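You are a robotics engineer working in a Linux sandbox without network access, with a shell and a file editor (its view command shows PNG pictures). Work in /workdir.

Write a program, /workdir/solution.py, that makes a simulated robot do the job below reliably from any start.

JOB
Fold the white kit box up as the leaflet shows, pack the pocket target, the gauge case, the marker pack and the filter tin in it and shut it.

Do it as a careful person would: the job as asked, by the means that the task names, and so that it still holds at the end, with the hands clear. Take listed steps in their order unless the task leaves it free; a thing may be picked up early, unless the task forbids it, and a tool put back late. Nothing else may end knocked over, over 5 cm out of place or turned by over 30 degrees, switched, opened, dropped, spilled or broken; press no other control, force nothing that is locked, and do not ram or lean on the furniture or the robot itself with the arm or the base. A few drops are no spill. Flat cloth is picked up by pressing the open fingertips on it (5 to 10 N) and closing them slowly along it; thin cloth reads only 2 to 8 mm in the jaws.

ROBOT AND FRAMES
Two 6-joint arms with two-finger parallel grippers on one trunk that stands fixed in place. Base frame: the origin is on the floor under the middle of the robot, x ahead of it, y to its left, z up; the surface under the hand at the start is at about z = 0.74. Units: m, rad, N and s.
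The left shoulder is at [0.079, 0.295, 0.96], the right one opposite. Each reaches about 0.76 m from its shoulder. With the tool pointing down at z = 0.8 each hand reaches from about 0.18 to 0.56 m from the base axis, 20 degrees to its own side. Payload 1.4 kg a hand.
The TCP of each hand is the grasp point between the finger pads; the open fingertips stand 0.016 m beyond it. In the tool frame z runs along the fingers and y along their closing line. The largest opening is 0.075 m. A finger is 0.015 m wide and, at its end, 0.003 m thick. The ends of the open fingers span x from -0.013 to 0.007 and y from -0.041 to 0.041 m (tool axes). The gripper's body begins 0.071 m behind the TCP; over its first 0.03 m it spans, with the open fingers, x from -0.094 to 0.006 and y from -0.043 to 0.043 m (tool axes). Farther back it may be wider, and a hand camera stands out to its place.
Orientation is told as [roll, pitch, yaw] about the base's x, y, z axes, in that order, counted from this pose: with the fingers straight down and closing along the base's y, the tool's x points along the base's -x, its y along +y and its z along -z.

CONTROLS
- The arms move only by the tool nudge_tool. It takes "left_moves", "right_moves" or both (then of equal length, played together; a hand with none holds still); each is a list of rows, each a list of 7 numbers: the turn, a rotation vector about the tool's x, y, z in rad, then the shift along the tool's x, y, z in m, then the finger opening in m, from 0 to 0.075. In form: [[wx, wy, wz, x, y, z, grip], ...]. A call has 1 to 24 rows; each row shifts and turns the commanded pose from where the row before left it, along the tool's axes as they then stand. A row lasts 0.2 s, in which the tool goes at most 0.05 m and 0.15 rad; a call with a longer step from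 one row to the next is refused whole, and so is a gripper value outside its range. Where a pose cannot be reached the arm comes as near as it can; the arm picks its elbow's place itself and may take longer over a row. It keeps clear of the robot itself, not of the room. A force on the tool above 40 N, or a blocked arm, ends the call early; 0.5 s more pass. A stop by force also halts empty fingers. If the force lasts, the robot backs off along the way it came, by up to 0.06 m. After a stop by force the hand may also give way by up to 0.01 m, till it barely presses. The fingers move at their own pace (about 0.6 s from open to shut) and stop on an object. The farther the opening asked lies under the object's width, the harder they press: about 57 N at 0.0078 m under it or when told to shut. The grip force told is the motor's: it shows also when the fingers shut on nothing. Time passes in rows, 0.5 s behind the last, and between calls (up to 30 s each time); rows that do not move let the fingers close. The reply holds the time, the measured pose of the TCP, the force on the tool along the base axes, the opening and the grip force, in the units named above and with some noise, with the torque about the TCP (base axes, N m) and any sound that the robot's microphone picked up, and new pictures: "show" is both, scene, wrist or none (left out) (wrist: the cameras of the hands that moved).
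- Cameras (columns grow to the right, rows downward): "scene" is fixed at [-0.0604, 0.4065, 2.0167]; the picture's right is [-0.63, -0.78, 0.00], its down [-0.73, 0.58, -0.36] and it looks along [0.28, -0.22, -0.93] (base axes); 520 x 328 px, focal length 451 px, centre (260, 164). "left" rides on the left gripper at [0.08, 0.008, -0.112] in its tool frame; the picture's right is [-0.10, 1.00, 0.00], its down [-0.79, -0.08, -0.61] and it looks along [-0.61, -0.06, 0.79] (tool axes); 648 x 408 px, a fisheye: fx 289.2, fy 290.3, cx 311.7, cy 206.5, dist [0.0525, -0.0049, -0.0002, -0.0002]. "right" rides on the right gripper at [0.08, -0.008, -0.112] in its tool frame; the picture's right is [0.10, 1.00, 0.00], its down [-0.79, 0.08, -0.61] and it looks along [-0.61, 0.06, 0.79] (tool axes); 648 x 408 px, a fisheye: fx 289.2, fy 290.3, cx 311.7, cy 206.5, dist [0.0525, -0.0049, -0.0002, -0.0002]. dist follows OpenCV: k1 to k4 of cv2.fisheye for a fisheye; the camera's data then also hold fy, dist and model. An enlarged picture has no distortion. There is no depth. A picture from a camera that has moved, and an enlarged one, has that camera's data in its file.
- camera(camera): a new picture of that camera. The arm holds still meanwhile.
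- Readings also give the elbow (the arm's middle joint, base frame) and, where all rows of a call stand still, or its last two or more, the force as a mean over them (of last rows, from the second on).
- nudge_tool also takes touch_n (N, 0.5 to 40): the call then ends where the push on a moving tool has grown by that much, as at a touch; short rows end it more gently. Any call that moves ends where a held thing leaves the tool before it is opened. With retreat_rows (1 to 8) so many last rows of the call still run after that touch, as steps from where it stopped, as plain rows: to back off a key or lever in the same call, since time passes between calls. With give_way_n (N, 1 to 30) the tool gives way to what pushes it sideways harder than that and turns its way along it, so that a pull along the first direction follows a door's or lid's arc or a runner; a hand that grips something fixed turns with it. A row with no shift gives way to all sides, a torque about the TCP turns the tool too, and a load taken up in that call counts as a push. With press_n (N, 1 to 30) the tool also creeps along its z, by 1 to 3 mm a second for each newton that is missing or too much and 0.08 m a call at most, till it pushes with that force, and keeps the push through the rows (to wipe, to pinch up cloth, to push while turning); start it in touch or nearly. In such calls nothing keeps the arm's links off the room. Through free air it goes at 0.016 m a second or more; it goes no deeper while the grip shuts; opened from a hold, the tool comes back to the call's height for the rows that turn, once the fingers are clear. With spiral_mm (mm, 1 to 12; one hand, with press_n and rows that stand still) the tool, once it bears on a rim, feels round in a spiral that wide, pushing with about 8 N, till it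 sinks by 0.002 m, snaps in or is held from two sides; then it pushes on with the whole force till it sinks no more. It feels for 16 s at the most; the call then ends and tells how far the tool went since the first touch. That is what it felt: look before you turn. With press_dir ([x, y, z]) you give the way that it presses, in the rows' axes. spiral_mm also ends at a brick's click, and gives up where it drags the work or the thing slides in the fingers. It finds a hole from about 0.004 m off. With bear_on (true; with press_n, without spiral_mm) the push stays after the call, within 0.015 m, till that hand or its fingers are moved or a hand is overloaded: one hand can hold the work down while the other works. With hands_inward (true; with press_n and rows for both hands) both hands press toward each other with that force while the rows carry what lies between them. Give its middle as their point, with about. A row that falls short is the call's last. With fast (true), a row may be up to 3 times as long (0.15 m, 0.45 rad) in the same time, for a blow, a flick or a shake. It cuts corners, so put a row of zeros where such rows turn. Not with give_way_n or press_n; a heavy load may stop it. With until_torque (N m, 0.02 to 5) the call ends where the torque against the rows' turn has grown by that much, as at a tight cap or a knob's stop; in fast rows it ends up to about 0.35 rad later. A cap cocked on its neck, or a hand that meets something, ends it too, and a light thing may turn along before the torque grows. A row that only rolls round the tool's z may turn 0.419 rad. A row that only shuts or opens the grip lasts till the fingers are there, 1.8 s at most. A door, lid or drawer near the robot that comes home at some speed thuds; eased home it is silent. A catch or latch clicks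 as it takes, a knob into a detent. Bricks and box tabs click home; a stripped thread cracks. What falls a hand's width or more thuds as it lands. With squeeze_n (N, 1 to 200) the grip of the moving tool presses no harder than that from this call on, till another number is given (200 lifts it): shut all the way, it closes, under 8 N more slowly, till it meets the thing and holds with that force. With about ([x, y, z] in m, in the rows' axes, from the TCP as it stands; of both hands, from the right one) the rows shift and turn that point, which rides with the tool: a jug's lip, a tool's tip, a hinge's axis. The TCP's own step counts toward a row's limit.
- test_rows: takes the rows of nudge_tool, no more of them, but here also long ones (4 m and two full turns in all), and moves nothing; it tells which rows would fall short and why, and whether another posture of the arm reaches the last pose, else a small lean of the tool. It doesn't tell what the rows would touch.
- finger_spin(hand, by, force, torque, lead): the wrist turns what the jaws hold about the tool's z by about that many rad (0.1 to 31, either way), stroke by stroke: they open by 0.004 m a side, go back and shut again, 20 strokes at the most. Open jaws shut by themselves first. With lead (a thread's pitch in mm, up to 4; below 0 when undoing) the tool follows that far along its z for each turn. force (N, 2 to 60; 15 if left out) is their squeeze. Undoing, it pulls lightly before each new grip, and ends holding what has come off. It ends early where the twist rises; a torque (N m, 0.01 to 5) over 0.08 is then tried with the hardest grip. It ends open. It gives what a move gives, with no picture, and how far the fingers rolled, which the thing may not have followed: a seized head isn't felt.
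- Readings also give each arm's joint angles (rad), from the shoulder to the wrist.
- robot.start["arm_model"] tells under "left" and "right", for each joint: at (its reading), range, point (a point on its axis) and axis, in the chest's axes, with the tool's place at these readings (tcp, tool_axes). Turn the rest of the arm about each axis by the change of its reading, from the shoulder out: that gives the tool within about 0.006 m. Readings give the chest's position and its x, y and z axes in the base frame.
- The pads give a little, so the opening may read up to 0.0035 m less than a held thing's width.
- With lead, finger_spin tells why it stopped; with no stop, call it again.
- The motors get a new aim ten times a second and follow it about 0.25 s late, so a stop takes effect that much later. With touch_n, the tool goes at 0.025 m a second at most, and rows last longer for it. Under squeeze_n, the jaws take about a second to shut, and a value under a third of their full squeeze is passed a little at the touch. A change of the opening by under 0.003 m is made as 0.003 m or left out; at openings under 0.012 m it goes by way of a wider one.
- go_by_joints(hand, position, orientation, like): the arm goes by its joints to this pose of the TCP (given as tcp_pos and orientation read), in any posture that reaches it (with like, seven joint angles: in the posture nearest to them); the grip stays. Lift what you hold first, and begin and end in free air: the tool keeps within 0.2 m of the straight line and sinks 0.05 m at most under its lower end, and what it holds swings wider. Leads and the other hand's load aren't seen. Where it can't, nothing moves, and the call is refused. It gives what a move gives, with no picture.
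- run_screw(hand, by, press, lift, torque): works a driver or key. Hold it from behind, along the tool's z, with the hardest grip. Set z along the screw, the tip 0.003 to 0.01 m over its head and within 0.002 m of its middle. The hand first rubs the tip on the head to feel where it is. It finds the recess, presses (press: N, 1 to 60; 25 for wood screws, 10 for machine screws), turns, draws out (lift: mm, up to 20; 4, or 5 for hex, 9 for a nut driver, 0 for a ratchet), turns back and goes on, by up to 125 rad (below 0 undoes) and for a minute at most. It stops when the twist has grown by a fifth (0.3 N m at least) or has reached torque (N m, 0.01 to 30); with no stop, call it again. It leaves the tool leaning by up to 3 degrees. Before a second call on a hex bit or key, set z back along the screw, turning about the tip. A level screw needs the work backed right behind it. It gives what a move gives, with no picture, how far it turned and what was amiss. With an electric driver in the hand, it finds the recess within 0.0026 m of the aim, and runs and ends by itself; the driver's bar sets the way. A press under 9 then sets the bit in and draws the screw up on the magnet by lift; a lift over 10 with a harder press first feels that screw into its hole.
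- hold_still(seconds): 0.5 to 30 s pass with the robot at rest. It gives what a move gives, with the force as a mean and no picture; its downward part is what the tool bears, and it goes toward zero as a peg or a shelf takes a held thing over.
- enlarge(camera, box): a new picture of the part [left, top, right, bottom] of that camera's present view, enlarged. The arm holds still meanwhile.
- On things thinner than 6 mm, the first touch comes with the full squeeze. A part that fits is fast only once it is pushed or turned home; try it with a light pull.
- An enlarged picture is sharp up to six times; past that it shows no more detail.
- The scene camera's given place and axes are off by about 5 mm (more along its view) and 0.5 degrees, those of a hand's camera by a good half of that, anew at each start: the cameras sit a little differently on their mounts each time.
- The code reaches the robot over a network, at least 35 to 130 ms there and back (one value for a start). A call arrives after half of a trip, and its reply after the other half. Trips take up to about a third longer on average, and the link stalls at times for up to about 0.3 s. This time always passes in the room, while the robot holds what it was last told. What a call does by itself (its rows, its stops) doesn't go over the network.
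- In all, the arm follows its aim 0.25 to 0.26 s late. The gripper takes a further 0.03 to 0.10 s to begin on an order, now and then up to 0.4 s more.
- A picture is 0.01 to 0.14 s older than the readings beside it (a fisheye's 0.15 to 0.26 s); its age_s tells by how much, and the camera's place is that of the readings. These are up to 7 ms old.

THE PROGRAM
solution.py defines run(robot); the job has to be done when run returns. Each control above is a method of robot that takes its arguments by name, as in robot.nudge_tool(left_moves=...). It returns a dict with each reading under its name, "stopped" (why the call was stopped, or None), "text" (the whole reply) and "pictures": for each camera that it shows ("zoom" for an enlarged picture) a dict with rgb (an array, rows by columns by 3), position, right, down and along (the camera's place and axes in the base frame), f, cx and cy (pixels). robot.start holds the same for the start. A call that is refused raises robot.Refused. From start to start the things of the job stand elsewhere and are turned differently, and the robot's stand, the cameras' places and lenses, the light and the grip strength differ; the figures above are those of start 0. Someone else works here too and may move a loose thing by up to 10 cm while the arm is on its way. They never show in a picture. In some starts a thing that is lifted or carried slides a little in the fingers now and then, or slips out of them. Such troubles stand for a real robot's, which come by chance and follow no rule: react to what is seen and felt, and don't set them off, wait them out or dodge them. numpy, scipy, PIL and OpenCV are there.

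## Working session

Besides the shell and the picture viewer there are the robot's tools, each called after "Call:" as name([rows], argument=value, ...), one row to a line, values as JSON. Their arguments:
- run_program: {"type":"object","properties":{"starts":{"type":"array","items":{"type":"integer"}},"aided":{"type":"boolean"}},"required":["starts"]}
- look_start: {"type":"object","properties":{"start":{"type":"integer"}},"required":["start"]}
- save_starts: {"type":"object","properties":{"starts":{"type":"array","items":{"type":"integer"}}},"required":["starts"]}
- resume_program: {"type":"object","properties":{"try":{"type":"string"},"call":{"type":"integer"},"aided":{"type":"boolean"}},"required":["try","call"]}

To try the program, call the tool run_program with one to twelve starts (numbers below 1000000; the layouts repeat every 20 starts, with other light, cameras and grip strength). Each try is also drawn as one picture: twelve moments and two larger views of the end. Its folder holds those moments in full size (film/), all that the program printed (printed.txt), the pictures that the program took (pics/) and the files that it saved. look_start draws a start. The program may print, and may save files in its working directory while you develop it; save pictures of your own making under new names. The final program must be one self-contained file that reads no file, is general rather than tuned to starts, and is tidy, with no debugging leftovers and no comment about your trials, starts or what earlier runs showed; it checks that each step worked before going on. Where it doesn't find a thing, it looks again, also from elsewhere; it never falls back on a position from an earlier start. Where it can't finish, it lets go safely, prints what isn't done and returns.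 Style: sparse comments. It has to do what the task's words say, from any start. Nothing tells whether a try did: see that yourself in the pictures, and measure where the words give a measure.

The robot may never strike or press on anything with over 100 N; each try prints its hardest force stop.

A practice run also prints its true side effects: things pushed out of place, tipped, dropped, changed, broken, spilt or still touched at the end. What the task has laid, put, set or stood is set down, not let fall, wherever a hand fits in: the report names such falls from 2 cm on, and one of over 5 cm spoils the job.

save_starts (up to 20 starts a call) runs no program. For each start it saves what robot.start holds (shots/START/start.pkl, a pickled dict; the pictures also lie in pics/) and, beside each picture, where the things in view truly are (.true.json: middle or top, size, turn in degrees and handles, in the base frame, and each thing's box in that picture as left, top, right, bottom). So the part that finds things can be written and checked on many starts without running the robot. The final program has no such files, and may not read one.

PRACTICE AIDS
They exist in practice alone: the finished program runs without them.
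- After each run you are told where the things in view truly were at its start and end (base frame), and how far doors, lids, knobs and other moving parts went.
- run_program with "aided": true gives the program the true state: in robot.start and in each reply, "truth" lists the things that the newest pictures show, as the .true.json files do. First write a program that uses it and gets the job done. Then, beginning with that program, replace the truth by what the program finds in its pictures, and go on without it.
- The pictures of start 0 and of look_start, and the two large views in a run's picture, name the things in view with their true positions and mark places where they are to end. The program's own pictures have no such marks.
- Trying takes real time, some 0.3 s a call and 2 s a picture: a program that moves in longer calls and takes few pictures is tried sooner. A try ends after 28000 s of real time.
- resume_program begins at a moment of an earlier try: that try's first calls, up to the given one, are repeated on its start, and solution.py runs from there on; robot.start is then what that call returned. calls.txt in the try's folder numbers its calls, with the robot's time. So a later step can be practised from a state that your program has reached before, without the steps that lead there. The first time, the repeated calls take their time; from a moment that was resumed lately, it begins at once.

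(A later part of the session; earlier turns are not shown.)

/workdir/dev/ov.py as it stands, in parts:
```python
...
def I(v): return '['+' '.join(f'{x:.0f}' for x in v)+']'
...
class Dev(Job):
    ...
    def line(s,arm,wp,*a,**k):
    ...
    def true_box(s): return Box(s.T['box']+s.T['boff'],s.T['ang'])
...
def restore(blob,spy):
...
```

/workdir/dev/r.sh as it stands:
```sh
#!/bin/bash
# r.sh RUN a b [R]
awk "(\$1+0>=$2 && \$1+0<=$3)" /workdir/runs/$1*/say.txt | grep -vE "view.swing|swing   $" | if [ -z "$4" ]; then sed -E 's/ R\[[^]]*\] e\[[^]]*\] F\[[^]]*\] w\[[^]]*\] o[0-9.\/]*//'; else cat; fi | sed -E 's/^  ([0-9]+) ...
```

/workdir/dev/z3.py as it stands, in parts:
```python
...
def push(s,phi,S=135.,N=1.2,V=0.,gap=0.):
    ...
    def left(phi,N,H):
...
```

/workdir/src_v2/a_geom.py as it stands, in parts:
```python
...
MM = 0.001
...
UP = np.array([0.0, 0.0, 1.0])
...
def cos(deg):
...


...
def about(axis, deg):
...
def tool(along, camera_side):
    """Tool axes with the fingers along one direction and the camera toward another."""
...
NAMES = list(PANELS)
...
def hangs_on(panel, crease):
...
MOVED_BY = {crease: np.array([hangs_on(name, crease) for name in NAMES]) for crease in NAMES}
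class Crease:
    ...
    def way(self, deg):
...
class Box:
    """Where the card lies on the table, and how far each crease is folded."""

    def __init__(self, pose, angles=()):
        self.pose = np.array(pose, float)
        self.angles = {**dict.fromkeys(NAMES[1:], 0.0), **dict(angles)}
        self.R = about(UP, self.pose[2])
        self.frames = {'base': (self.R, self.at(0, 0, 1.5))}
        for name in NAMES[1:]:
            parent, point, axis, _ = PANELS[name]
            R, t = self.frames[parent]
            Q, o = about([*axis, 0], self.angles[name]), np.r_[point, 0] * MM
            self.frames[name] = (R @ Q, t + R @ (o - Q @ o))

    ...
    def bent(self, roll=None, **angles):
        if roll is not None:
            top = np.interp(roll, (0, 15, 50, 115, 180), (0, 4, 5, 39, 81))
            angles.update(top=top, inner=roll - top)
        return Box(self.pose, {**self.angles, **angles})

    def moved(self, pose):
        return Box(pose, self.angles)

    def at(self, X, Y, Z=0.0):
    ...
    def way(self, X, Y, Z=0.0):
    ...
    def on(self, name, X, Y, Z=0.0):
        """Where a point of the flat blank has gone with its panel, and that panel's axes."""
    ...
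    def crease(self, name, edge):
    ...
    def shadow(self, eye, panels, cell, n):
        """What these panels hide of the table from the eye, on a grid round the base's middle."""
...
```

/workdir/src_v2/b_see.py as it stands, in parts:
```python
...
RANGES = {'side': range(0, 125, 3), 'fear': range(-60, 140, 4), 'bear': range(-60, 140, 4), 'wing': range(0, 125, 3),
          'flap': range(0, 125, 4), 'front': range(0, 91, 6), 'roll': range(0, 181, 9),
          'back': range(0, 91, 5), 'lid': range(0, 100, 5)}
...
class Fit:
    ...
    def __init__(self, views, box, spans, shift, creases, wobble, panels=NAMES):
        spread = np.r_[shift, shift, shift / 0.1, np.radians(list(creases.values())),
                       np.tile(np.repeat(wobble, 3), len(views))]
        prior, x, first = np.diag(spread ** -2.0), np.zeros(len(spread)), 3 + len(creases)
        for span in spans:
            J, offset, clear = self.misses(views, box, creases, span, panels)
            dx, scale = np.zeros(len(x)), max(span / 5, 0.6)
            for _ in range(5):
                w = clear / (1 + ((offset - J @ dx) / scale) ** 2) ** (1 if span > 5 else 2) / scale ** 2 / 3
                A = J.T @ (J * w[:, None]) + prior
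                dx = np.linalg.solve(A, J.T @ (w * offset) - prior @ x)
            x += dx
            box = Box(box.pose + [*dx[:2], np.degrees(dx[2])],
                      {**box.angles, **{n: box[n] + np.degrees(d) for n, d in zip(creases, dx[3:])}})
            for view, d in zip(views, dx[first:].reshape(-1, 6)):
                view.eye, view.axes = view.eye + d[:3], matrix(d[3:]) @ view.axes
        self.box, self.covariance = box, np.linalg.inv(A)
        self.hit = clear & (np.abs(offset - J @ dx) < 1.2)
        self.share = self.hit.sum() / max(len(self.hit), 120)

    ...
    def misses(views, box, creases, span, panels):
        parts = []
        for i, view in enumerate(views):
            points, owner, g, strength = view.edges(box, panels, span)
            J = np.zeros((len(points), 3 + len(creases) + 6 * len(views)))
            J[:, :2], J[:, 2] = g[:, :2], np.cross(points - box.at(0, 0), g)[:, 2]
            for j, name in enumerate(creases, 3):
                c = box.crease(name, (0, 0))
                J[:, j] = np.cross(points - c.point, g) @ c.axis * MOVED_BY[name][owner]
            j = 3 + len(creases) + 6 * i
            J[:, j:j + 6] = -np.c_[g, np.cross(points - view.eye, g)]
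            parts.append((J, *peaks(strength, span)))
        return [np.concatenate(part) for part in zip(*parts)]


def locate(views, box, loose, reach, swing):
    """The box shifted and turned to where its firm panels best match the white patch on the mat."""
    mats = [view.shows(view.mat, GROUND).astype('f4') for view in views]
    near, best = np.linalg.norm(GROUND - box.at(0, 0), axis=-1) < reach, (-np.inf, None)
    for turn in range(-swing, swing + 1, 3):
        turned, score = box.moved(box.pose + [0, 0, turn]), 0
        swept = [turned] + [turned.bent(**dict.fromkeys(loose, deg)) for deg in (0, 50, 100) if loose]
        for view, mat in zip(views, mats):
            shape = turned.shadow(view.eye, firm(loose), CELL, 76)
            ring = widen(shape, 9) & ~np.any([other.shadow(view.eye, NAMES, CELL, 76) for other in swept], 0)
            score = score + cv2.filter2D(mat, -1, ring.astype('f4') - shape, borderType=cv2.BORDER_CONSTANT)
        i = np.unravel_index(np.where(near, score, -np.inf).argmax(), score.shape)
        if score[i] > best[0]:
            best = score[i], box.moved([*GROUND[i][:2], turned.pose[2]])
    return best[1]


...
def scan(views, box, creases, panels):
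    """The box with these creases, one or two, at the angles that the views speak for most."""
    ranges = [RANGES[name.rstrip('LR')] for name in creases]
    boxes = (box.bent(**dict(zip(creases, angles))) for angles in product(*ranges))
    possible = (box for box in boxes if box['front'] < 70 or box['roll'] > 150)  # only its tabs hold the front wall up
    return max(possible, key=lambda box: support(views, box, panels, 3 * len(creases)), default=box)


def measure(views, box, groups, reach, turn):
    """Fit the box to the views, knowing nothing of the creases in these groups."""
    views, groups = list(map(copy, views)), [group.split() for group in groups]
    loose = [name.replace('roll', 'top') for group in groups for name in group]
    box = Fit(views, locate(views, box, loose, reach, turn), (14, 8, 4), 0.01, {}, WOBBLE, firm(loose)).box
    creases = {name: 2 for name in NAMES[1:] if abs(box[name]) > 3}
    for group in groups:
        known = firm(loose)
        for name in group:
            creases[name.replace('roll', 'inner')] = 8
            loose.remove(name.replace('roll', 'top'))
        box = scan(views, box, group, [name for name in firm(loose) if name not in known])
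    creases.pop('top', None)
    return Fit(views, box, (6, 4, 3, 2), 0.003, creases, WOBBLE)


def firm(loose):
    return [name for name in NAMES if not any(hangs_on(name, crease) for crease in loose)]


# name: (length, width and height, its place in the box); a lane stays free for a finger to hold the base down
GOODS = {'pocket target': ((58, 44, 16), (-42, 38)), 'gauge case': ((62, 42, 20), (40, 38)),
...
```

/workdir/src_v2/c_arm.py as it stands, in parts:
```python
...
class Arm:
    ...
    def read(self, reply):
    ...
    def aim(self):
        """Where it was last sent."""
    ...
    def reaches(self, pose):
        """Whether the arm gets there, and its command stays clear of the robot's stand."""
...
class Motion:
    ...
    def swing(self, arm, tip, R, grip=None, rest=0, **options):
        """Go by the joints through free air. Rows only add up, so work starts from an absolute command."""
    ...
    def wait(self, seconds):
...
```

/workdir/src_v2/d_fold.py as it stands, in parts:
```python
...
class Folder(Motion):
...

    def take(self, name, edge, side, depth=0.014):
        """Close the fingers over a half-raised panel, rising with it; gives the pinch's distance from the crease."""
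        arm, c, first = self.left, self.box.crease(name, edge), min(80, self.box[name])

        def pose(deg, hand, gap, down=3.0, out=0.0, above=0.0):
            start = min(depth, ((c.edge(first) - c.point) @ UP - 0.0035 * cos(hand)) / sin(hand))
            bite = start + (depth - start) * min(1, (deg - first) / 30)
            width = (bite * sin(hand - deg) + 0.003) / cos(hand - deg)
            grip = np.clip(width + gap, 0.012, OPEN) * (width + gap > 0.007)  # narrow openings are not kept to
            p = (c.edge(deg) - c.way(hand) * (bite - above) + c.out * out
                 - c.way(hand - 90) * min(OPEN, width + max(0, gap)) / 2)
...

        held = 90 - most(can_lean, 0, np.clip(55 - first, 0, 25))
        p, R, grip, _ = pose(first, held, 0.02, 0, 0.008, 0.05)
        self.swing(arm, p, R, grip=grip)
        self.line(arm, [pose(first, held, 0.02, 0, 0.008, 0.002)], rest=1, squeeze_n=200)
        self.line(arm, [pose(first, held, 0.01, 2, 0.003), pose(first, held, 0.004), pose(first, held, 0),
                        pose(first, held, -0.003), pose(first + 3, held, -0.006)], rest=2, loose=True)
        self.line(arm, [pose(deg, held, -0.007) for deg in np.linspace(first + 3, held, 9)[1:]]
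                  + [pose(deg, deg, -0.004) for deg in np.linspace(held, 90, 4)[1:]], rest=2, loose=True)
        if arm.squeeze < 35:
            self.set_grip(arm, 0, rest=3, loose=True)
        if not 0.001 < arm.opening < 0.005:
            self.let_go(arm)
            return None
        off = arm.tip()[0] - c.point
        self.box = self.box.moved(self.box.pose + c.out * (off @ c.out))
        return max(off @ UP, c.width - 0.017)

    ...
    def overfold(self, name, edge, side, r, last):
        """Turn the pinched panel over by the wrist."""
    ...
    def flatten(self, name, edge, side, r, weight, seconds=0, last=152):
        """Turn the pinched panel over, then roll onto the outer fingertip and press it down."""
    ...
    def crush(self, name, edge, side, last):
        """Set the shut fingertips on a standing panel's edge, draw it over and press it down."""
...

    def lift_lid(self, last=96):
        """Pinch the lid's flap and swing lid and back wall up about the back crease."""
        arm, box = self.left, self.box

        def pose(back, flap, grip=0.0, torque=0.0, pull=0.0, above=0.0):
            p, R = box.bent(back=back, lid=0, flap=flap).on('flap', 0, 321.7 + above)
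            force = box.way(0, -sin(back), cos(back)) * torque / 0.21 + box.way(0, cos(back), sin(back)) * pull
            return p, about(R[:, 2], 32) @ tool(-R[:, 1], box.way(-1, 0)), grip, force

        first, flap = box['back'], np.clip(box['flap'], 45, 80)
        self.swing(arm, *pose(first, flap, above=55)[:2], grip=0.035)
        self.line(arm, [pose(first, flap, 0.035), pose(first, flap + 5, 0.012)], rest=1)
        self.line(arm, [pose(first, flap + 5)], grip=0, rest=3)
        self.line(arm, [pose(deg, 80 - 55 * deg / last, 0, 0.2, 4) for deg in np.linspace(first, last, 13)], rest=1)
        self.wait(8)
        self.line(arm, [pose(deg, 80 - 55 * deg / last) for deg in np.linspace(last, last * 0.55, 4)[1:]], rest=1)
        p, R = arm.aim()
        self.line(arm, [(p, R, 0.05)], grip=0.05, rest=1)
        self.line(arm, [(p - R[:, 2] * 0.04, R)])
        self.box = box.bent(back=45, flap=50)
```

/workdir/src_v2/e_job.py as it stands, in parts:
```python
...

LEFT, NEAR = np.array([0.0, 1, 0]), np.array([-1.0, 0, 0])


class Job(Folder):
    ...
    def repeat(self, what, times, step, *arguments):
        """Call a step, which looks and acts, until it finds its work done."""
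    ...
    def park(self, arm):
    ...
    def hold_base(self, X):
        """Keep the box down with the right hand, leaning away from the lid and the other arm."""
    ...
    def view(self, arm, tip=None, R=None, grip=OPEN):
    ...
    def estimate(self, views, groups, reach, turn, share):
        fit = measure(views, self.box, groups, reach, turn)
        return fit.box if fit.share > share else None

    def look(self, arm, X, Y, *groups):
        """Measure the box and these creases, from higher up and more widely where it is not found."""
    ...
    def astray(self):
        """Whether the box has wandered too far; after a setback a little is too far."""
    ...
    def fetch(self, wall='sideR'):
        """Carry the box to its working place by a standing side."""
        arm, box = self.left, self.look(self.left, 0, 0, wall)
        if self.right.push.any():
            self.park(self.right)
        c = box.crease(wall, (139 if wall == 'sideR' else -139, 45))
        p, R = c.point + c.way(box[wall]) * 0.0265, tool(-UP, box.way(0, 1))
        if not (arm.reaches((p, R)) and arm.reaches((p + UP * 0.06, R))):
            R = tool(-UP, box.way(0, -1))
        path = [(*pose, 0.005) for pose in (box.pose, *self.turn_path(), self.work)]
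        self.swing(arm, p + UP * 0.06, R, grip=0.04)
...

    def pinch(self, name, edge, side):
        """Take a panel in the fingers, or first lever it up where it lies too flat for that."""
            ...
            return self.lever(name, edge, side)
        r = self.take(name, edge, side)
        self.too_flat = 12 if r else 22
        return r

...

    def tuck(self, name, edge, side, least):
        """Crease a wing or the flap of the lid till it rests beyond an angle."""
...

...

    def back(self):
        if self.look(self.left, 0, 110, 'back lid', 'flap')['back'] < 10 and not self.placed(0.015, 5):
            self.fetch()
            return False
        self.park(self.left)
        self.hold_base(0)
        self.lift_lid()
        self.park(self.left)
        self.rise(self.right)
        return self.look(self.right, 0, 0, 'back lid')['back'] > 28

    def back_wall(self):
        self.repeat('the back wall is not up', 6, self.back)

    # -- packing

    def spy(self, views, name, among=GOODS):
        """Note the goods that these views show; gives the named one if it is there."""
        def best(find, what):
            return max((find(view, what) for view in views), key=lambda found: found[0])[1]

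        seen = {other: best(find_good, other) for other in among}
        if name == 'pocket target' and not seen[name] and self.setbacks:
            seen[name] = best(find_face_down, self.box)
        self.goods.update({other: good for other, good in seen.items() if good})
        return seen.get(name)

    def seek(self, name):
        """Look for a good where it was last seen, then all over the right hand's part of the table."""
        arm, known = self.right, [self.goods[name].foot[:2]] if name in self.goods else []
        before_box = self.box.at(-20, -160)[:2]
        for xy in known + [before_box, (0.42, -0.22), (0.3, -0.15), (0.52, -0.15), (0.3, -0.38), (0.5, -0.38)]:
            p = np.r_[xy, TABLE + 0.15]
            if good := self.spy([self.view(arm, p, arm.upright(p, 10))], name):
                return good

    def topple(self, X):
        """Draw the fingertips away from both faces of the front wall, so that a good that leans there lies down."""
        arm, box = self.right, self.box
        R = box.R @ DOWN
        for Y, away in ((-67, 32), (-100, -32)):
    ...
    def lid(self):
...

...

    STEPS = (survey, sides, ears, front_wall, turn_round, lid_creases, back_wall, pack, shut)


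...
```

```bash
cd /workdir; sed -n '/^class Motion/,$p' src/c_arm.py; cat dev/ov.py; ls runs | tail -60 | grep -E '^12[78]' | tr '\n' ' '; grep -E '^==' runs/128_*/say.txt | head -24
```

```text
class Motion:
    """Moves the fingertips along planned lines."""

    def __init__(self, robot):
        self.robot, self.reply, self.heard = robot, robot.start, ''
        self.left, self.right = self.arms = Arm(robot.start, 'left'), Arm(robot.start, 'right')

    def call(self, control, **arguments):
        try:
            self.reply = getattr(self.robot, control)(**arguments)
        except self.robot.Refused as refusal:
            raise Fault(str(refusal))
        self.heard += str(self.reply.get('heard') or '')
        for arm in self.arms:
            arm.read(self.reply)
        return self.reply

    def play(self, plans, loose=False, show=None, **options):
        """Run planned rows; with loose, go on where the fingers lose their hold."""
        n, i = max(map(len, plans.values())), 0
        orders = {arm: arm.orders(rows + rows[-1:] * (n - len(rows))) for arm, rows in plans.items()}
        while i < n:
            for arm in self.arms:
                if arm not in orders and arm.adrift and arm.push.any():  # a stop drops the other hand's push
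                    orders[arm] = [(arm.asked, arm.goal, arm.lead, arm.push, arm.grip)] * n
            sent = {arm: arm.moves(orders[arm][i:i + 24]) for arm in orders}
            pictures = {'show': show} if show and i + 24 >= n else {}
            reply = self.call('nudge_tool', **{arm.name + '_moves': sent[arm][0] for arm in sent},
                              **options, **pictures)
            trouble = reply['stopped'] or next((t for t in reply['text'].split('\n') if 'out of reach' in t), None)
            for arm in sent:
                arm.command = sent[arm][1]
                arm.asked, arm.goal, arm.lead, arm.push, arm.grip = orders[arm][i:i + 24][-1]
            for arm in self.arms:
                if reply['stopped'] or trouble and arm in plans:
                    arm.command, arm.adrift = read_pose(reply, arm.name), True
                if trouble and arm in plans:
                    arm.rebase()
            if not trouble:
                i += 24
            elif loose and 'left the tool' in trouble:
                row = re.search(r'row (\d+)', trouble)
                i += max(1, int(row[1]) - 1) if row else 24
            else:
                raise Fault(trouble)

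    def line(self, arm, waypoints, step=0.02, turn=0.1, grip=None, rest=0, **options):
        self.play({arm: arm.plan(waypoints, step, turn, grip, rest)}, **options)

    def swing(self, arm, tip, R, grip=None, rest=0, **options):
        """Go by the joints through free air. Rows only add up, so work starts from an absolute command."""
        if arm.adrift or 'show' not in options:
            p, Q = arm.command
            self.call('go_by_joints', hand=arm.name, position=p.tolist(),
                      orientation=Rotation.from_matrix(Q @ DOWN).as_euler('xyz').tolist())
            arm.adrift = False
        q0, (q1, miss) = arm.goal, arm.posture(tip, R)
        if miss > 0.002:
            raise Fault(f'the {arm.name} hand cannot reach {np.round(tip, 3)}')
        path = [arm.chain.forward(q0 + f * (q1 - q0)) for f in np.linspace(0, 1, 9)]
        n = 1 + int(8 * max(max(norm(a[0] - b[0]) / 0.04, norm(rotvec(a[1] @ b[1].T)) / 0.135)
                            for a, b in zip(path, path[1:])))
        rows = [(q0 + f * (q1 - q0), arm.grip if grip is None else grip, NO_PUSH) for f in np.arange(1, n + 1) / n]
        self.play({arm: rows + rows[-1:] * rest}, **options)

    def set_grip(self, arm, grip, rest=2, **options):
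        self.line(arm, [(*arm.aim(), grip, arm.push)], grip=grip, rest=rest, **options)

    def rise(self, arm, height=0.11):
        """Ease off and draw back along the fingers."""
        p, R = arm.tip()[0], arm.aim()[1]
        if arm.push.any():
            self.line(arm, [(p, R, arm.grip, UP * min(0, arm.push[2]) / 2)], loose=True)
        top = p + UP * 0.012 - R[:, 2] / max(0.5, -R[2, 2]) * max(0, TABLE + height - p[2])
        ways = [(top - d * arm.outward(p), R) for d in (0, 0.03, -0.03, 0.06, 0.1)]
        self.line(arm, [(p + UP * 0.012, R), next(filter(arm.reaches, ways), ways[0])], step=0.03, loose=True)

    def press(self, arm, p, R, force):
        """Stand the shut fingertips on a point and keep pressing."""
        self.swing(arm, p + UP * 0.09, R, grip=0)
        p = p + UP * 0.006 * norm(R[:2, 2])
        self.line(arm, [(p + UP * 0.004, R), (p, R, 0, -UP * 3), (p, R, 0, -UP * force)], step=0.015)

    def wait(self, seconds):
        self.call('hold_still', seconds=seconds)


# ======== development overlay
import pickle,sys,base64,traceback,time,zlib
LOG=[]
SHORT={'right side':'sideR','left side':'sideL','right front ear':'fearR','left front ear':'fearL','right back ear':'bearR','left back ear':'bearL','front wall':'front','wall top':'top','inner wall':'inner','back wall':'back','lid':'lid','lid flap':'flap','right lid wing':'wingR','left lid wing':'wingL'}
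GOODN=('pocket target','gauge case','marker pack','filter tin')
def say(*a): LOG.append(dict(tag='say',t=' '.join(str(np.round(x,1)) if isinstance(x,(np.ndarray,float)) else str(x) for x in a)))
def I(v): return '['+' '.join(f'{x:.0f}' for x in v)+']'
def felt(a):
    p,R,P,A=a.chain.forward(a.q); lag=a.friction(a.q)
    return np.linalg.lstsq(np.cross(A,p+R@TIP-P)/(STIFFNESS*lag)[:,None],(a.asked-a.q)/lag-a.lead,rcond=None)[0]
class Spy:
    def __init__(s,robot): s._r=robot; s.start=robot.start; s.Refused=robot.Refused; s.n=0
    def __getattr__(s,name):
        def f(**k):
            r=getattr(s._r,name)(**k); s.n+=1
            return r
        return f
def where():
    f=sys._getframe(2); out=[]
    while f:
        if f.f_code.co_name not in ('call','play','line','repeat','run','<module>','look','estimate','<lambda>','views','main') and 'solution' in f.f_code.co_filename: out.append(f.f_code.co_name)
        f=f.f_back
    return '.'.join(out[:2][::-1])
class Dev(Job):
    T=None
    def note_truth(s,r):
        if s.T is None: s.T=dict(ang={},goods={},box=None,boff=np.zeros(3),tilt=0)
        T=s.T; ch=[]
        for t in r.get('truth',[]):
            k=SHORT.get(t['name'][14:])
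            if k and 'now' in t:
                if abs(t['now']-T.setdefault('shown',{}).get(k,0))>1.5: T['shown'][k]=t['now']; ch.append(f'{k}={t["now"]:.0f}')
                T['ang'][k]=t['now']
            elif t['name']=='white kit box':
                b=np.r_[t['centre'][:2],t['yaw']]
                if T['box'] is None or norm((b-T.get('sb',b))[:2])>.0015 or abs(wrap(b[2]-T.get('sb',b)[2]))>1.5 or abs(t.get('tilt',0)-T['tilt'])>1: ch.append(f'BOX{I(b*[1e3,1e3,1])}'+(f't{t["tilt"]}' if t.get('tilt') else '')); T['sb']=b
                T['box']=b; T['tilt']=t.get('tilt',0)
            elif t['name'] in GOODN:
                g=np.r_[t['centre'],t.get('yaw',0),t.get('tilt',0)]; o=T['goods'].get(t['name'])
                if o is not None and norm((g-o)[:3])>.002: ch.append(t['name'][:5]+I(g*[1e3,1e3,1e3,1,1]))
                T['goods'][t['name']]=g
        return ' '.join(ch)
    def call(s,control,**k):
        if not hasattr(s,'rng'): s.rng=np.random.default_rng(int(CFG.get('seed',0))+int(1e4*abs(sum(s.robot.start['right_tcp_pos']))))
        try:
            mv=[a for a in s.arms if a.name+'_moves' in k]; w=where()
            pr=float(CFG.get('chaos',0))*(8 if re.search('roll_in|seat_tabs|lower_lid|tuck_flap|lift_lid|raise_front',w) else 1)*(s.robot.n>24)
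            if CFG.get('only'): pr=float(CFG['chaos'])*bool(re.search(CFG['only'].replace(',','|'),w))*(getattr(s,'nch',0)<int(CFG.get('nch',1)))
            if mv and 'show' not in k and s.rng.random()<pr and not w.startswith('recover'):
                s.nch=getattr(s,'nch',0)+1; n=s.rng.integers(1,len(k[mv[0].name+'_moves'])+1); k=dict(k); cmd={a:a.command for a in s.arms}; G={a:a.grip for a in s.arms}
                for a in mv:
                    k[a.name+'_moves']=k[a.name+'_moves'][:n]; p,R=a.command
                    for m in k[a.name+'_moves']: p,R=p+R@m[3:6],R@matrix(m[:3])
                    cmd[a]=p,R; G[a]=m[6]
                r=Job.call(s,control,**k); rows={}
                for a in s.arms:
                    (p,R),(q,Q)=cmd[a],read_pose(r,a.name); rows[a.name+'_moves']=[]
                    for f in (.5,1):
                        d,w_=R.T@(q-p)*f,rotvec(R.T@Q)*f; d*=min(1,.049/max(norm(d),1e-9)); w_*=min(1,.148/max(norm(w_),1e-9))
                        rows[a.name+'_moves'].append([*map(float,w_),*map(float,d),float(np.clip(G[a],0,OPEN))]); p,R=p+R@d,R@matrix(w_)
                s.note_truth(r); keep={a.name+x:r[a.name+x] for a in s.arms for x in('_tcp_pos','_orientation')}
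                r=Job.call(s,control,**rows); r=s.reply={**r,**keep,'stopped':r['stopped'] or f'stopped in row {n}: CHAOS'}
            else: r=Job.call(s,control,**k)
        except Fault as e: say('REFUSED',control,e); raise
        s.pend=(where(),[a for a in s.arms if a.name+'_moves' in k],s.note_truth(r),control)
        if control!='nudge_tool': s.trace()
        return r
    def trace(s):
        if not getattr(s,'pend',None): return
        w,arms,ch,control=s.pend; s.pend=None; r=s.reply; b=s.box or Box([0,0,0]); t=f'  {s.robot.n} {w}'
        for a in arms:
            (p,R),(q,Q)=a.tip(),a.aim(); t+=f' {a.name[0].upper()}{I(b.local(p))} e{I((p-q)@b.R/MM)} F{I(felt(a)@b.R)} w{I(np.degrees(rotvec(R@Q.T)@b.R))} o{a.opening/MM:.1f}/{a.squeeze:.0f}'
        bad=r['stopped'] or next((x for x in r['text'].split('\n') if 'out of reach' in x),'')
        t+=''.join(' ## '+x for x in r['text'].split('\n') if not re.match(r'(time_s|left_|right_|chest |stops so far|stopped|heard|(left|right) joints allow|picture)',x) and x.strip())[:200]
        say(t,ch,r.get('heard') or '',('!! '+bad[:150]) if bad else '')
    def play(s,*a,**k):
        try: Job.play(s,*a,**k)
        finally: s.trace()
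    def line(s,arm,wp,*a,**k):
        fr=sys._getframe(1)
        if CFG.get('drop') and s.taken_from and fr.f_code.co_name=='put' and k.get('step')==.025 and fr.f_locals['name'] not in s.__dict__.setdefault('dropped',[]) and s.rng.random()<float(CFG['drop']):
            s.dropped.append(fr.f_locals['name']); X=s.box.local(wp[-1][0])[0]; Y=s.rng.uniform(*eval(CFG.get('ys','-100,-62'))); Q=wp[-1][1]
            rows=arm.plan(wp,step=.025,rest=3); i=next(i for i,r in enumerate(rows) if s.box.local(arm.true_pose(arm.state(r[0]),arm.errors)[0])[1]>Y)
            s.play({arm:[(q,g if j<i else .06,F) for j,(q,g,F) in enumerate(rows[:i+2]+rows[i+1:i+2]*3)]},loose=True); s.set_grip(arm,0,rest=4,loose=True); raise Fault(f'DROP {Y:.0f}')
        return Job.line(s,arm,wp,*a,**k)
    def recover(s,fault):
        say('FAULT',s.robot.n,where(),str(fault)[:200],[f.name for f in traceback.extract_tb(fault.__traceback__)][1:5]); Job.recover(s,fault)
        s.nf=getattr(s,'nf',0)+1
        if s.nf==int(CFG.get('strict',99)): raise Unfinished('strict')
    def repeat(s,what,times,*a): return Job.repeat(s,what,min(times,int(CFG.get('times',99))),*a)
    def view(s,arm,*a,**k):
        v=Job.view(s,arm,*a,**k); c=s.reply['pictures'][arm.name]
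        v.id=len(LOG); LOG.append(dict(tag='view',n=s.robot.n,where=where(),arm=arm.name,pic={**c,'rgb':cv2.imencode('.jpg',c['rgb'],[cv2.IMWRITE_JPEG_QUALITY,95])[1]},eye=v.eye,axes=v.axes,tip=arm.tip(),opening=arm.opening,T=pickle.loads(pickle.dumps(s.T))))
        return v
    def true_box(s): return Box(s.T['box']+s.T['boff'],s.T['ang'])
    def estimate(s,views,*a,**k):
        e=dict(tag='look',n=s.robot.n,where=where(),ids=[v.id for v in views],args=a,kw=k,prior=(s.box.pose,s.box.angles),T=pickle.loads(pickle.dumps(s.T))); LOG.append(e)
        aided=s.T['box'] is not None
        if CFG.get('truth'): b=s.true_box(); msg=''
        else:
            t0=time.time(); b=Job.estimate(s,views,*a,**k); msg=f'{time.time()-t0:.1f}s'
            if b is None: say('look',s.robot.n,e['where'],'NOT FOUND'); return b
            if aided:
                t=s.true_box(); d=b.pose-t.pose; d[2]=wrap(d[2])
                msg+=f' ERR {I(d*[1e3,1e3,1])} '+' '.join(f'{n}{b[n]-t[n]:+.0f}' for n in NAMES[1:] if abs(b[n]-t[n])>3)
        e['got']=(b.pose,b.angles)
        say('look',s.robot.n,e['where'],I(b.pose*[1e3,1e3,1]),' '.join(f'{n}={b[n]:.0f}' for n in NAMES[1:] if abs(b[n]-s.box[n])>2.5),msg)
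        return b
    def spy(s,view,name,*more):
        if CFG.get('truth'):
            for k,g in s.T['goods'].items(): s.goods[k]=Good(k,np.r_[g[:2]+s.T['boff'][:2],g[2]-GOODS[k][0][2]/2e3],g[3]+90)
            return s.goods.get(name)
        g=Job.spy(s,view,name,*more); msg=''
        if g and name in s.T['goods']:
            t=s.T['goods'][name]; msg=f'ERR {I((g.foot+UP*g.size[2]/2-t[:3]-np.r_[s.T["boff"][:2],0])*1e3)} {(g.yaw-t[3]+45)%90-45:.0f}'
        if name: say('spy',s.robot.n,name[:6],(I(g.foot*1e3),g.yaw) if g else None,msg)
        return g
    def map_table(s,views):
        Job.map_table(s,views)
        if s.T['box'] is not None: s.T['boff']=s.box.pose-s.T['box']; s.T['boff'][2]=wrap(s.T['boff'][2])
        LOG.append(dict(tag='map',room=s.room,box=s.box.pose)); say('edge',s.table_edge*1e3,'boff',s.T['boff']*[1e3,1e3,1])
    def save(s,name):
        d={k:v for k,v in s.__dict__.items() if k not in('seen','rng','robot','reply','arms','left','right','box','pend')}
        d['goods']={k:(g.foot,g.yaw) for k,g in s.goods.items()}; d['box']=(s.box.pose,s.box.angles); d['n']=s.robot.n
        d['arms']=[({k:v for k,v in a.__dict__.items() if k!='chain'},a.chain.__dict__) for a in s.arms]
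        open(f'state_{name}.pkl','wb').write(zlib.compress(pickle.dumps(d))); say('== saved',name,'at call',s.robot.n,f't={s.reply["time_s"]:.0f}')
def restore(blob,spy):
    d=pickle.loads(zlib.decompress(blob)); s=Dev.__new__(Dev); s.robot=spy; s.reply=spy.start; spy.n=d.pop('n'); arms=[]
    for ad,cd in d.pop('arms'):
        a=Arm.__new__(Arm); a.droop=0.; a.__dict__.update(ad); a.chain=Chain.__new__(Chain); a.chain.__dict__.update(cd); arms.append(a)
    s.__dict__.update(d); s.box=Box(*s.box); s.taken_from=s.set_down=None; s.awkward=[]; s.looked=None; s.too_flat=12; s.setbacks=0; s.seatings=0; s.nf=0; s.goods={k:Good(k,*g) for k,g in d.get('goods',{}).items()}; s.arms=tuple(arms); s.left,s.right=arms
    return s
def run(robot):
    np.set_printoptions(suppress=True); spy=Spy(robot); names=[f.__name__ for f in Job.STEPS]
    if CFG.get('state'): s=restore(base64.b64decode(CFG['state']),spy)
    else: s=Dev(spy); s.note_truth(robot.start)
    try:
        if 'main' in globals() and CFG.get('state'): main(s)
        else:
            for n in names[names.index(CFG['after'])+1 if CFG.get('after') else 0:names.index(CFG.get('upto','shut'))+1]:
                getattr(s,n)(); s.save(n)
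            if 'main' in globals(): main(s)
        say('END ok',' '.join(f'{k}={v:.0f}' for k,v in s.T['ang'].items()))
    except (Fault,Unfinished) as e:
        say('END FAILED',s.robot.n,repr(e)[:200],[f.name for f in traceback.extract_tb(e.__traceback__)][1:6])
        Job.recover(s,e); print('Not done:',e)
    except Exception: say('END CRASH',traceback.format_exc()[-700:])
    pickle.dump(LOG,open('log.pkl','wb')); open('say.txt','w').write('\n'.join(e['t'] for e in LOG if e['tag']=='say')+'\n')
127_start212 127_start232 128_start211 128_start212 128_start215 128_start220 128_start222 128_start226 128_start230 128_start237 128_start238 128_start239 128_start252 128_start255 runs/128_start211/say.txt:== saved survey at call 24 t=64
runs/128_start211/say.txt:== saved sides at call 155 t=386
runs/128_start211/say.txt:== saved ears at call 216 t=581
runs/128_start211/say.txt:== saved front_wall at call 287 t=762
runs/128_start211/say.txt:== saved turn_round at call 304 t=812
runs/128_start211/say.txt:== saved lid_creases at call 420 t=1083
runs/128_start211/say.txt:== saved back_wall at call 461 t=1192
runs/128_start211/say.txt:== saved pack at call 526 t=1357
runs/128_start211/say.txt:== saved shut at call 568 t=1447
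runs/128_start212/say.txt:== saved survey at call 24 t=61
runs/128_start212/say.txt:== saved sides at call 132 t=326
runs/128_start212/say.txt:== saved ears at call 194 t=520
runs/128_start212/say.txt:== saved front_wall at call 262 t=683
runs/128_start212/say.txt:== saved turn_round at call 279 t=733
runs/128_start212/say.txt:== saved lid_creases at call 370 t=950
runs/128_start212/say.txt:== saved back_wall at call 395 t=1018
runs/128_start212/say.txt:== saved pack at call 454 t=1174
runs/128_start212/say.txt:== saved shut at call 494 t=1257
runs/128_start215/say.txt:== saved survey at call 24 t=64
runs/128_start215/say.txt:== saved sides at call 141 t=353
runs/128_start215/say.txt:== saved ears at call 202 t=550
runs/128_start215/say.txt:== saved front_wall at call 258 t=696
runs/128_start215/say.txt:== saved turn_round at call 275 t=748
runs/128_start215/say.txt:== saved lid_creases at call 355 t=943
```

```bash
cd /workdir; dev/r.sh 128_start212 279 396 | cut -c1-150 | awk 'NR<=200' | grep -vE "^[0-9]+ (flatten|crush|swing|view)" | head -110
```

```text
285 lever L[98 237 5] e[-1 -3 0] F[0 0 1] w[0 0 0] o65.0/0   
286 lever L[91 238 -3] e[-8 -2 -5] F[-4 0 -23] w[0 2 0] o65.0/0   
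287 lever L[93 239 0] e[-4 -1 -1] F[-4 0 -23] w[0 0 0] o58.1/15   
288 lever L[82 238 12] e[-9 -2 -4] F[-1 0 -14] w[0 1 -1] o40.3/0 wingR=6  
289 lever L[71 237 6] e[-12 -1 -6] F[-1 0 -12] w[0 2 0] o12.2/0   
290 lever L[90 237 17] e[3 -1 3] F[-1 0 -2] w[0 -1 0] o49.8/0   
291 lever L[86 239 84] e[-1 1 -1] F[0 0 -1] w[0 0 0] o50.2/0   
297 lever L[98 238 5] e[-1 -2 -1] F[0 0 1] w[0 0 0] o65.0/0   
298 lever L[92 238 -1] e[-7 -2 -2] F[-3 0 -23] w[0 1 0] o64.6/0   
299 lever L[92 239 0] e[-4 -1 -1] F[-4 0 -23] w[0 0 0] o58.5/15 wingR=9  
300 lever L[96 238 17] e[0 -1 0] F[0 0 0] w[0 0 0] o41.4/0 BOX[389 89 2] wingR=20  !! row 6
301 set_grip L[99 238 20] e[4 -1 3] F[0 0 1] w[0 0 0] o61.6/0   
302 rise L[52 238 118] e[-3 -1 -4] F[1 0 1] w[1 2 0] o61.6/0   
309 take L[108 238 7] e[0 -2 -1] F[0 0 -1] w[0 0 0] o46.0/0   
310 take L[113 239 11] e[3 -1 5] F[0 0 -5] w[0 -1 0] o19.8/11 wingR=27  
311 take L[89 239 31] e[2 -1 4] F[1 0 -5] w[0 0 0] o2.3/50 wingR=89  
322 lever L[-100 232 6] e[0 2 0] F[0 -1 3] w[0 0 0] o65.0/0   
323 lever L[-100 230 3] e[-1 0 2] F[4 0 -23] w[0 0 0] o65.0/0   
324 lever L[-97 231 1] e[0 1 0] F[4 -1 -20] w[0 0 0] o56.2/14   
325 lever L[-89 230 13] e[2 0 -3] F[3 0 -20] w[0 0 -1] o46.4/6 wingL=43  
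326 lever L[-83 229 9] e[6 -1 -5] F[2 0 -9] w[-1 -1 -1] o25.5/0 wingL=18  
327 lever L[-98 229 19] e[-5 -1 3] F[0 0 -3] w[0 1 0] o56.2/0   
328 lever L[-95 231 85] e[-1 1 0] F[0 0 1] w[0 0 0] o56.2/0   
334 take L[-109 228 8] e[0 -2 -1] F[0 1 -2] w[0 0 0] o46.0/0   
335 take L[-114 229 6] e[-4 -1 1] F[1 2 -8] w[0 0 0] o20.1/14   
336 take L[-88 228 32] e[-1 -2 5] F[0 2 -10] w[0 0 -1] o1.9/50 wingL=89  
347 lever L[0 309 5] e[0 -1 0] F[0 0 0] w[0 0 0] o63.8/0   
348 lever L[1 307 2] e[1 -3 0] F[0 -3 -24] w[0 0 0] o63.8/0   
349 lever L[1 306 2] e[1 -1 0] F[0 -3 -23] w[0 0 0] o58.1/15   
350 lever L[1 299 15] e[1 -2 0] F[1 -3 -22] w[0 0 0] o50.2/7 flap=46  
351 lever L[1 301 13] e[0 2 -3] F[0 -3 -11] w[0 0 0] o34.6/0 BOX[390 83 2] flap=20  
352 lever L[1 311 21] e[0 8 4] F[-1 -2 -2] w[2 0 0] o60.0/0   
353 lever L[1 302 87] e[0 -1 -1] F[0 0 0] w[0 0 0] o60.4/0   
359 take L[-3 322 12] e[-3 0 0] F[0 0 0] w[0 0 0] o35.3/0   
361 take L[3 326 12] e[3 4 4] F[0 -1 -5] w[0 -1 0] o12.5/3 BOX[391 85 1]  
362 take L[3 298 32] e[3 0 6] F[0 1 -4] w[0 -1 0] o1.9/50 BOX[392 83 2] flap=89  
363 overfold L[2 278 26] e[2 -1 1] F[0 1 -2] w[0 -1 0] o1.9/50 BOX[394 82 2] flap=128  
364 overfold L[3 295 32] e[3 -3 0] F[0 1 -2] w[0 -1 0] o1.9/51 flap=90  
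365 let_go L[0 296 31] e[0 -2 -1] F[0 0 0] w[0 0 0] o49.8/0 flap=66  
366 let_go L[1 297 82] e[1 -1 0] F[0 0 -1] w[0 0 0] o49.8/0   
378 press   
381 lift_lid L[-2 305 21] e[-2 0 -3] F[0 0 0] w[0 0 0] o11.8/0   
382 lift_lid L[-1 305 22] e[-1 0 -2] F[0 0 -1] w[0 0 0] o2.3/50 flap=71  
384 lift_lid L[0 54 233] e[0 2 1] F[0 -2 4] w[0 0 0] o2.3/50 flap=23 back=89  
385 wait lid=7  
386 lift_lid L[-1 208 194] e[-1 -1 1] F[1 0 -1] w[0 0 0] o2.3/50 flap=47 lid=2 bearL=90  
387 lift_lid L[-2 209 192] e[-2 0 -1] F[0 0 1] w[0 0 0] o50.2/0 lid=0  
388 lift_lid L[-21 202 227] e[0 1 1] F[0 0 -1] w[0 0 0] o50.2/0   
391 rise   
392 rise BOX[393 81 1]  
```

```bash
cd /workdir; for r in runs/128_*; do grep -E "^look.* back " $r/say.txt | tail -1 | cut -c1-110; done; cat > /tmp/reach.py <<'E'
import glob,sys
src='\n\n'.join(open(f).read() for f in sorted(glob.glob('/workdir/src/*.py')))+open('/workdir/dev/ov.py').read()
CFG={}
exec(src)
class S: start=None; n=0
for d in sorted(glob.glob('/workdir/runs/128_*'))[:3]:
    s=restore(open(d+'/state_turn_round.pkl','rb').read(),S()); box=s.box; print(d[-3:],box.pose)
    for back in (0,20,40,60,80,96,102):
        out=[]
        for roll in (0,10,20,32):
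            ok=[]
            for flap in range(-20,81,5):
                p,R=box.bent(back=back,lid=0,flap=flap).on('flap',0,321.7)
                if s.left.reaches((p,about(R[:,2],roll)@tool(-R[:,1],box.way(-1,0)))): ok.append(flap)
            out.append(f'{roll}:{ok[0]}..{ok[-1]}' if ok else f'{roll}:-')
        print(back,*out)
E
python3 /tmp/reach.py
```

```text
211 [0.38893109 0.06832341 0.60847245]
0 0:35..80 10:25..80 20:20..80 32:10..80
20 0:20..80 10:10..80 20:0..80 32:-10..80
40 0:5..80 10:-10..80 20:-20..80 32:-20..80
60 0:-15..50 10:-20..75 20:-20..80 32:-20..80
80 0:-20..5 10:-20..30 20:-20..45 32:-20..65
96 0:-20..-15 10:-20..5 20:-20..20 32:-20..35
102 0:-20..-20 10:-20..-5 20:-20..10 32:-20..25
212 [0.39260766 0.0819387  0.74029999]
0 0:40..80 10:30..80 20:20..80 32:10..80
20 0:25..80 10:10..80 20:0..80 32:-10..80
40 0:5..80 10:-10..80 20:-20..80 32:-20..80
60 0:-15..60 10:-20..80 20:-20..80 32:-20..80
80 0:-20..10 10:-20..35 20:-20..50 32:-20..70
96 0:-20..-10 10:-20..5 20:-20..25 32:-20..40
102 0:-20..-15 10:-20..0 20:-20..15 32:-20..30
215 [0.38933116 0.07011517 0.28741505]
0 0:35..80 10:30..80 20:20..80 32:10..80
20 0:20..80 10:10..80 20:0..80 32:-10..80
40 0:5..80 10:-10..80 20:-20..80 32:-20..80
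60 0:-15..50 10:-20..75 20:-20..80 32:-20..80
80 0:-20..5 10:-20..30 20:-20..50 32:-20..65
96 0:-20..-15 10:-20..5 20:-20..20 32:-20..35
102 0:-20..-20 10:-20..-5 20:-20..10 32:-20..25
```

```bash
cd /workdir; python3 - <<'E'
def ed(f,*pairs):
    s=open(f).read()
    for a,b in pairs:
        assert s.count(a)==1,(f,a,s.count(a))
        s=s.replace(a,b)
    open(f,'w').write(s)
ed('src/a_geom.py',
('''    """Where the card lies on the table, and how far each crease is folded."""

    def __init__(self, pose, angles=()):
        self.pose = np.array(pose, float)
''','''    """Where the card lies on the table, and how far each crease is folded. Tipped, it rests on its lid."""

    def __init__(self, pose, angles=(), tipped=False):
        self.pose, self.tipped = np.array(pose, float), tipped
'''),
('''        self.frames = {'base': (self.R, self.at(0, 0, 1.5))}
''','''        R = self.R @ about([-1, 0, 0], self.angles['back'] * tipped)
        self.frames = {'base': (R, self.at(0, 86.5, 1.5) - R[:, 1] * 86.5 * MM)}
'''),
('''        return Box(self.pose, {**self.angles, **angles})

    def moved(self, pose):
        return Box(pose, self.angles)
''','''        return Box(self.pose, {**self.angles, **angles}, self.tipped)

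    def moved(self, pose):
        return Box(pose, self.angles, self.tipped)

    def lying(self, tipped):
        return Box(self.pose, {**self.angles, 'lid': 0.0}, tipped)

    def moved_by(self, crease):
        """Which way each panel turns as this crease is folded."""
        return MOVED_BY[crease] - float(self.tipped and crease == 'back')

    def firm(self, loose):
        return [name for k, name in enumerate(NAMES) if not any(self.moved_by(crease)[k] for crease in loose)]
'''))
ed('src/b_see.py',
('''            box = Box(box.pose + [*dx[:2], np.degrees(dx[2])],
                      {**box.angles, **{n: box[n] + np.degrees(d) for n, d in zip(creases, dx[3:])}})
''','''            box = box.moved(box.pose + [*dx[:2], np.degrees(dx[2])])
            box = box.bent(**{name: box[name] + np.degrees(d) for name, d in zip(creases, dx[3:])})
'''),
('* MOVED_BY[name][owner]','* box.moved_by(name)[owner]'),
('turned.shadow(view.eye, firm(loose)','turned.shadow(view.eye, box.firm(loose)'),
('WOBBLE, firm(loose)).box','WOBBLE, box.firm(loose)).box'),
('known = firm(loose)','known = box.firm(loose)'),
('[name for name in firm(loose) if','[name for name in box.firm(loose) if'),
('''def firm(loose):
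    return [name for name in NAMES if not any(hangs_on(name, crease) for crease in loose)]


''',''),
("""    ranges = [RANGES[name.rstrip('LR')] for name in creases]
""","""    ranges = [range(10, 70, 2)] if creases == ['back'] else [RANGES[name.rstrip('LR')] for name in creases]
"""))
s=open('src/d_fold.py').read()
i=s.index('    def lift_lid(self')
s=s[:i]+'''    def on_flap(self, back, flap, lean=32, grip=0.0, effort=0.0, above=0.0):
        """The left fingers round the flap, with the lid and the back wall raised as one."""
        box = self.box.lying(False).bent(back=back, flap=flap)
        p, R = box.on('flap', 0, 321.7 + above)
        force = box.on('lid', 0, 0)[1] @ [0, 4, 1] * effort
        return p, about(R[:, 2], lean) @ tool(-R[:, 1], box.way(-1, 0)), grip, force

    def grasp_flap(self, back):
        """Pinch the flap where it is clear of the table; gives its angle in the fingers."""
        arm, flap = self.left, min(80, self.box['flap'])
        held = max(flap, 45 - back) + 5
        p, R = self.on_flap(back, flap)[0], self.on_flap(back, held - 5)[1]
        self.swing(arm, p - R[:, 2] * 0.055, R, grip=0.035)
        self.line(arm, [(p, R, 0.035), self.on_flap(back, held, grip=0.012)], rest=1)
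        self.line(arm, [self.on_flap(back, held)], grip=0, rest=3)
        return held

    def leave_flap(self):
        p, R = self.left.aim()
        self.line(self.left, [(p, R, 0.05)], grip=0.05, rest=1)
        self.line(self.left, [(p - R[:, 2] * 0.04, R)])

    def lift_lid(self, first, flap, lean, last=98):
        """Swing lid and back wall up about the back crease by the pinched flap, which comes straight on the way."""
        def pose(f, effort):
            return self.on_flap(first + f * (last - first), flap * (1 - f), max(lean, 20 * f * f), 0, effort)

        self.line(self.left, [pose(f, 1) for f in np.linspace(0, 1, 13)], rest=1)
        self.wait(12)
        self.line(self.left, [self.on_flap(deg, 5, max(lean, 20)) for deg in np.linspace(last, 53, 4)[1:]], rest=1)
        self.leave_flap()
        self.box = self.box.bent(back=45, flap=10)

    def tip_over(self):
        """Press the raised lid down to the table; the base rises and stays up."""
        arm, box = self.left, self.box

        def pose(deg, above=0.0, down=0.0):
            p, _ = box.bent(back=deg, lid=0).on('lid', 0, 250, 3)
            return p + UP * above, tool(-UP, box.way(-1, 0)), 0, -UP * down

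        self.swing(arm, *pose(box['back'], 0.07)[:2], grip=0)
        self.line(arm, [pose(deg) for deg in np.linspace(box['back'], 0, 6)] + [pose(0, 0, 2)], step=0.012, rest=2)
        self.line(arm, [pose(0), pose(0, 0.08)])
        self.box = box.lying(True)

    def tip_back(self):
        """Raise the lid by its flap till the base lies on the table again."""
        back, flap = self.box['back'], self.grasp_flap(0)
        self.line(self.left, [self.on_flap(deg, flap) for deg in np.linspace(0, back + 4, 7)], step=0.012, rest=2)
        self.leave_flap()
        self.box = self.box.lying(False)
'''
open('src/d_fold.py','w').write(s)
ed('src/d_fold.py',
('''    def take(self, name, edge, side, depth=0.014):
        """Close the fingers over a half-raised panel, rising with it; gives the pinch's distance from the crease."""
''','''    def take(self, name, edge, side, last=90, depth=0.014):
        """Close the fingers over a half-raised panel, rising with it; gives the pinch's distance from the crease."""
'''),
('np.linspace(held, 90, 4)[1:]]','np.linspace(held, last, 4)[1:]]'),
('''        self.box = self.box.moved(self.box.pose + c.out * (off @ c.out))
''','''        self.box = self.box.moved(self.box.pose + c.out * (off @ c.way(last - 90)))
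'''))
s=open('src/e_job.py').read()
i,j=s.index('    def tuck(self, name'),s.index('    # -- packing')
s=s[:i]+'''    def back(self):
        if not self.right.push.any():
            self.park(self.left)
            self.hold_base(0)
        box = self.look(self.left, 0, 200, 'back lid', 'flap')
        if box['back'] > 32:
            return True
        if self.astray():
            self.fetch()
        elif box['back'] > 8:
            self.lift_lid(box['back'], self.grasp_flap(box['back']), 32)
        elif self.pinch('flap', FLAP_EDGE, box.way(-1, 0), 65):
            self.lift_lid(0, 65, 0)

    def back_wall(self):
        self.repeat('the back wall is not up', 16, self.back)
        self.repeat('the right hand is not clear', 3, self.park, self.right)

    def tuck(self, name, edge, side, least):
        """Crease a wing or the flap till it rests beyond an angle, with the lid lying on the table."""
        box = self.look(self.left, 0, 240, 'back', name)
        if box[name] > least:
            return True
        if self.astray():
            self.fetch()
        elif not box.tipped:
            self.tip_over()
        elif box[name] > 70:
            self.crush(name, edge, NEAR, 162)
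        elif r := self.pinch(name, edge, side):
            if name == 'flap':
                self.overfold(name, edge, side, r, 128)
            else:
                self.flatten(name, edge, side, r, 10)

    def upright(self):
        return not self.look(self.left, 0, 240, 'back', 'flap').tipped or self.tip_back()

    def lid_creases(self):
        for name, edge, side in (('wingR', (126.4, 240), -1), ('wingL', (-126.4, 230), 1)):
            self.repeat('a wing does not stand', 24, self.tuck, name, edge, self.box.way(0, side), 89.5)
        self.repeat('the flap does not stand', 24, self.tuck, 'flap', FLAP_EDGE, self.box.way(-1, 0), 55)
        self.repeat('the box is not back on its base', 6, self.upright)
        self.repeat('the left hand is not clear', 3, self.park, self.left)

'''+s[j:]
open('src/e_job.py','w').write(s)
ed('src/e_job.py',
('''np.array([-1.0, 0, 0])
''','''np.array([-1.0, 0, 0])
FLAP_EDGE = 0, 335.8
'''),
('''        fit = measure(views, self.box, groups, reach, turn)
''','''        boxes = map(self.box.lying, (False, True)) if 'back' in groups else [self.box]
        fit = max((measure(views, box, groups, reach, turn) for box in boxes), key=lambda fit: fit.share)
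'''),
('''        p, R = c.point + c.way(box[wall]) * 0.0265, tool(-UP, box.way(0, 1))
''','''        p, R = c.point + c.way(box[wall]) * 0.0265, tool(-c.up, box.way(0, 1))
'''),
("            R = tool(-UP, box.way(0, -1))\n","            R = tool(-c.up, box.way(0, -1))\n"),
('def pinch(self, name, edge, side):','def pinch(self, name, edge, side, last=90):'),
('r = self.take(name, edge, side)','r = self.take(name, edge, side, last)'),
('turn_round, lid_creases, back_wall, pack','turn_round, back_wall, lid_creases, pack'))
ed('dev/ov.py',
("    def true_box(s): return Box(s.T['box']+s.T['boff'],s.T['ang'])",
 "    def true_box(s):\n        b=Box(s.T['box']+s.T['boff'],s.T['ang'],s.T['tilt']>15); return b.moved(b.pose-b.way(0,.0865*(1-cos(s.T['tilt']))))"),
("I(b.pose*[1e3,1e3,1]),' '.join(f'{n}={b[n]:.0f}' for n in NAMES[1:] if abs(b[n]-s.box[n])>2.5),msg)",
 "I(b.pose*[1e3,1e3,1]),'TIPPED'*b.tipped,' '.join(f'{n}={b[n]:.0f}' for n in NAMES[1:] if abs(b[n]-s.box[n])>2.5),msg)"),
("d['box']=(s.box.pose,s.box.angles)","d['box']=(s.box.pose,s.box.angles,s.box.tipped)"))
E
grep -n "firm(" src/*.py | cut -c1-140; cd dev; python3 mk2.py from=128_start212:turn_round upto=lid_creases times=7 strict=3
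```

```text
src/a_geom.py:203:    def firm(self, loose):
src/b_see.py:169:            shape = turned.shadow(view.eye, box.firm(loose), CELL, 76)
src/b_see.py:200:    box = Fit(views, locate(views, box, loose, reach, turn), (14, 8, 4), 0.01, {}, WOBBLE, box.firm(loose)).box
src/b_see.py:203:        known = box.firm(loose)
src/b_see.py:207:        box = scan(views, box, group, [name for name in box.firm(loose) if name not in known])
128_start212 ['279']
```

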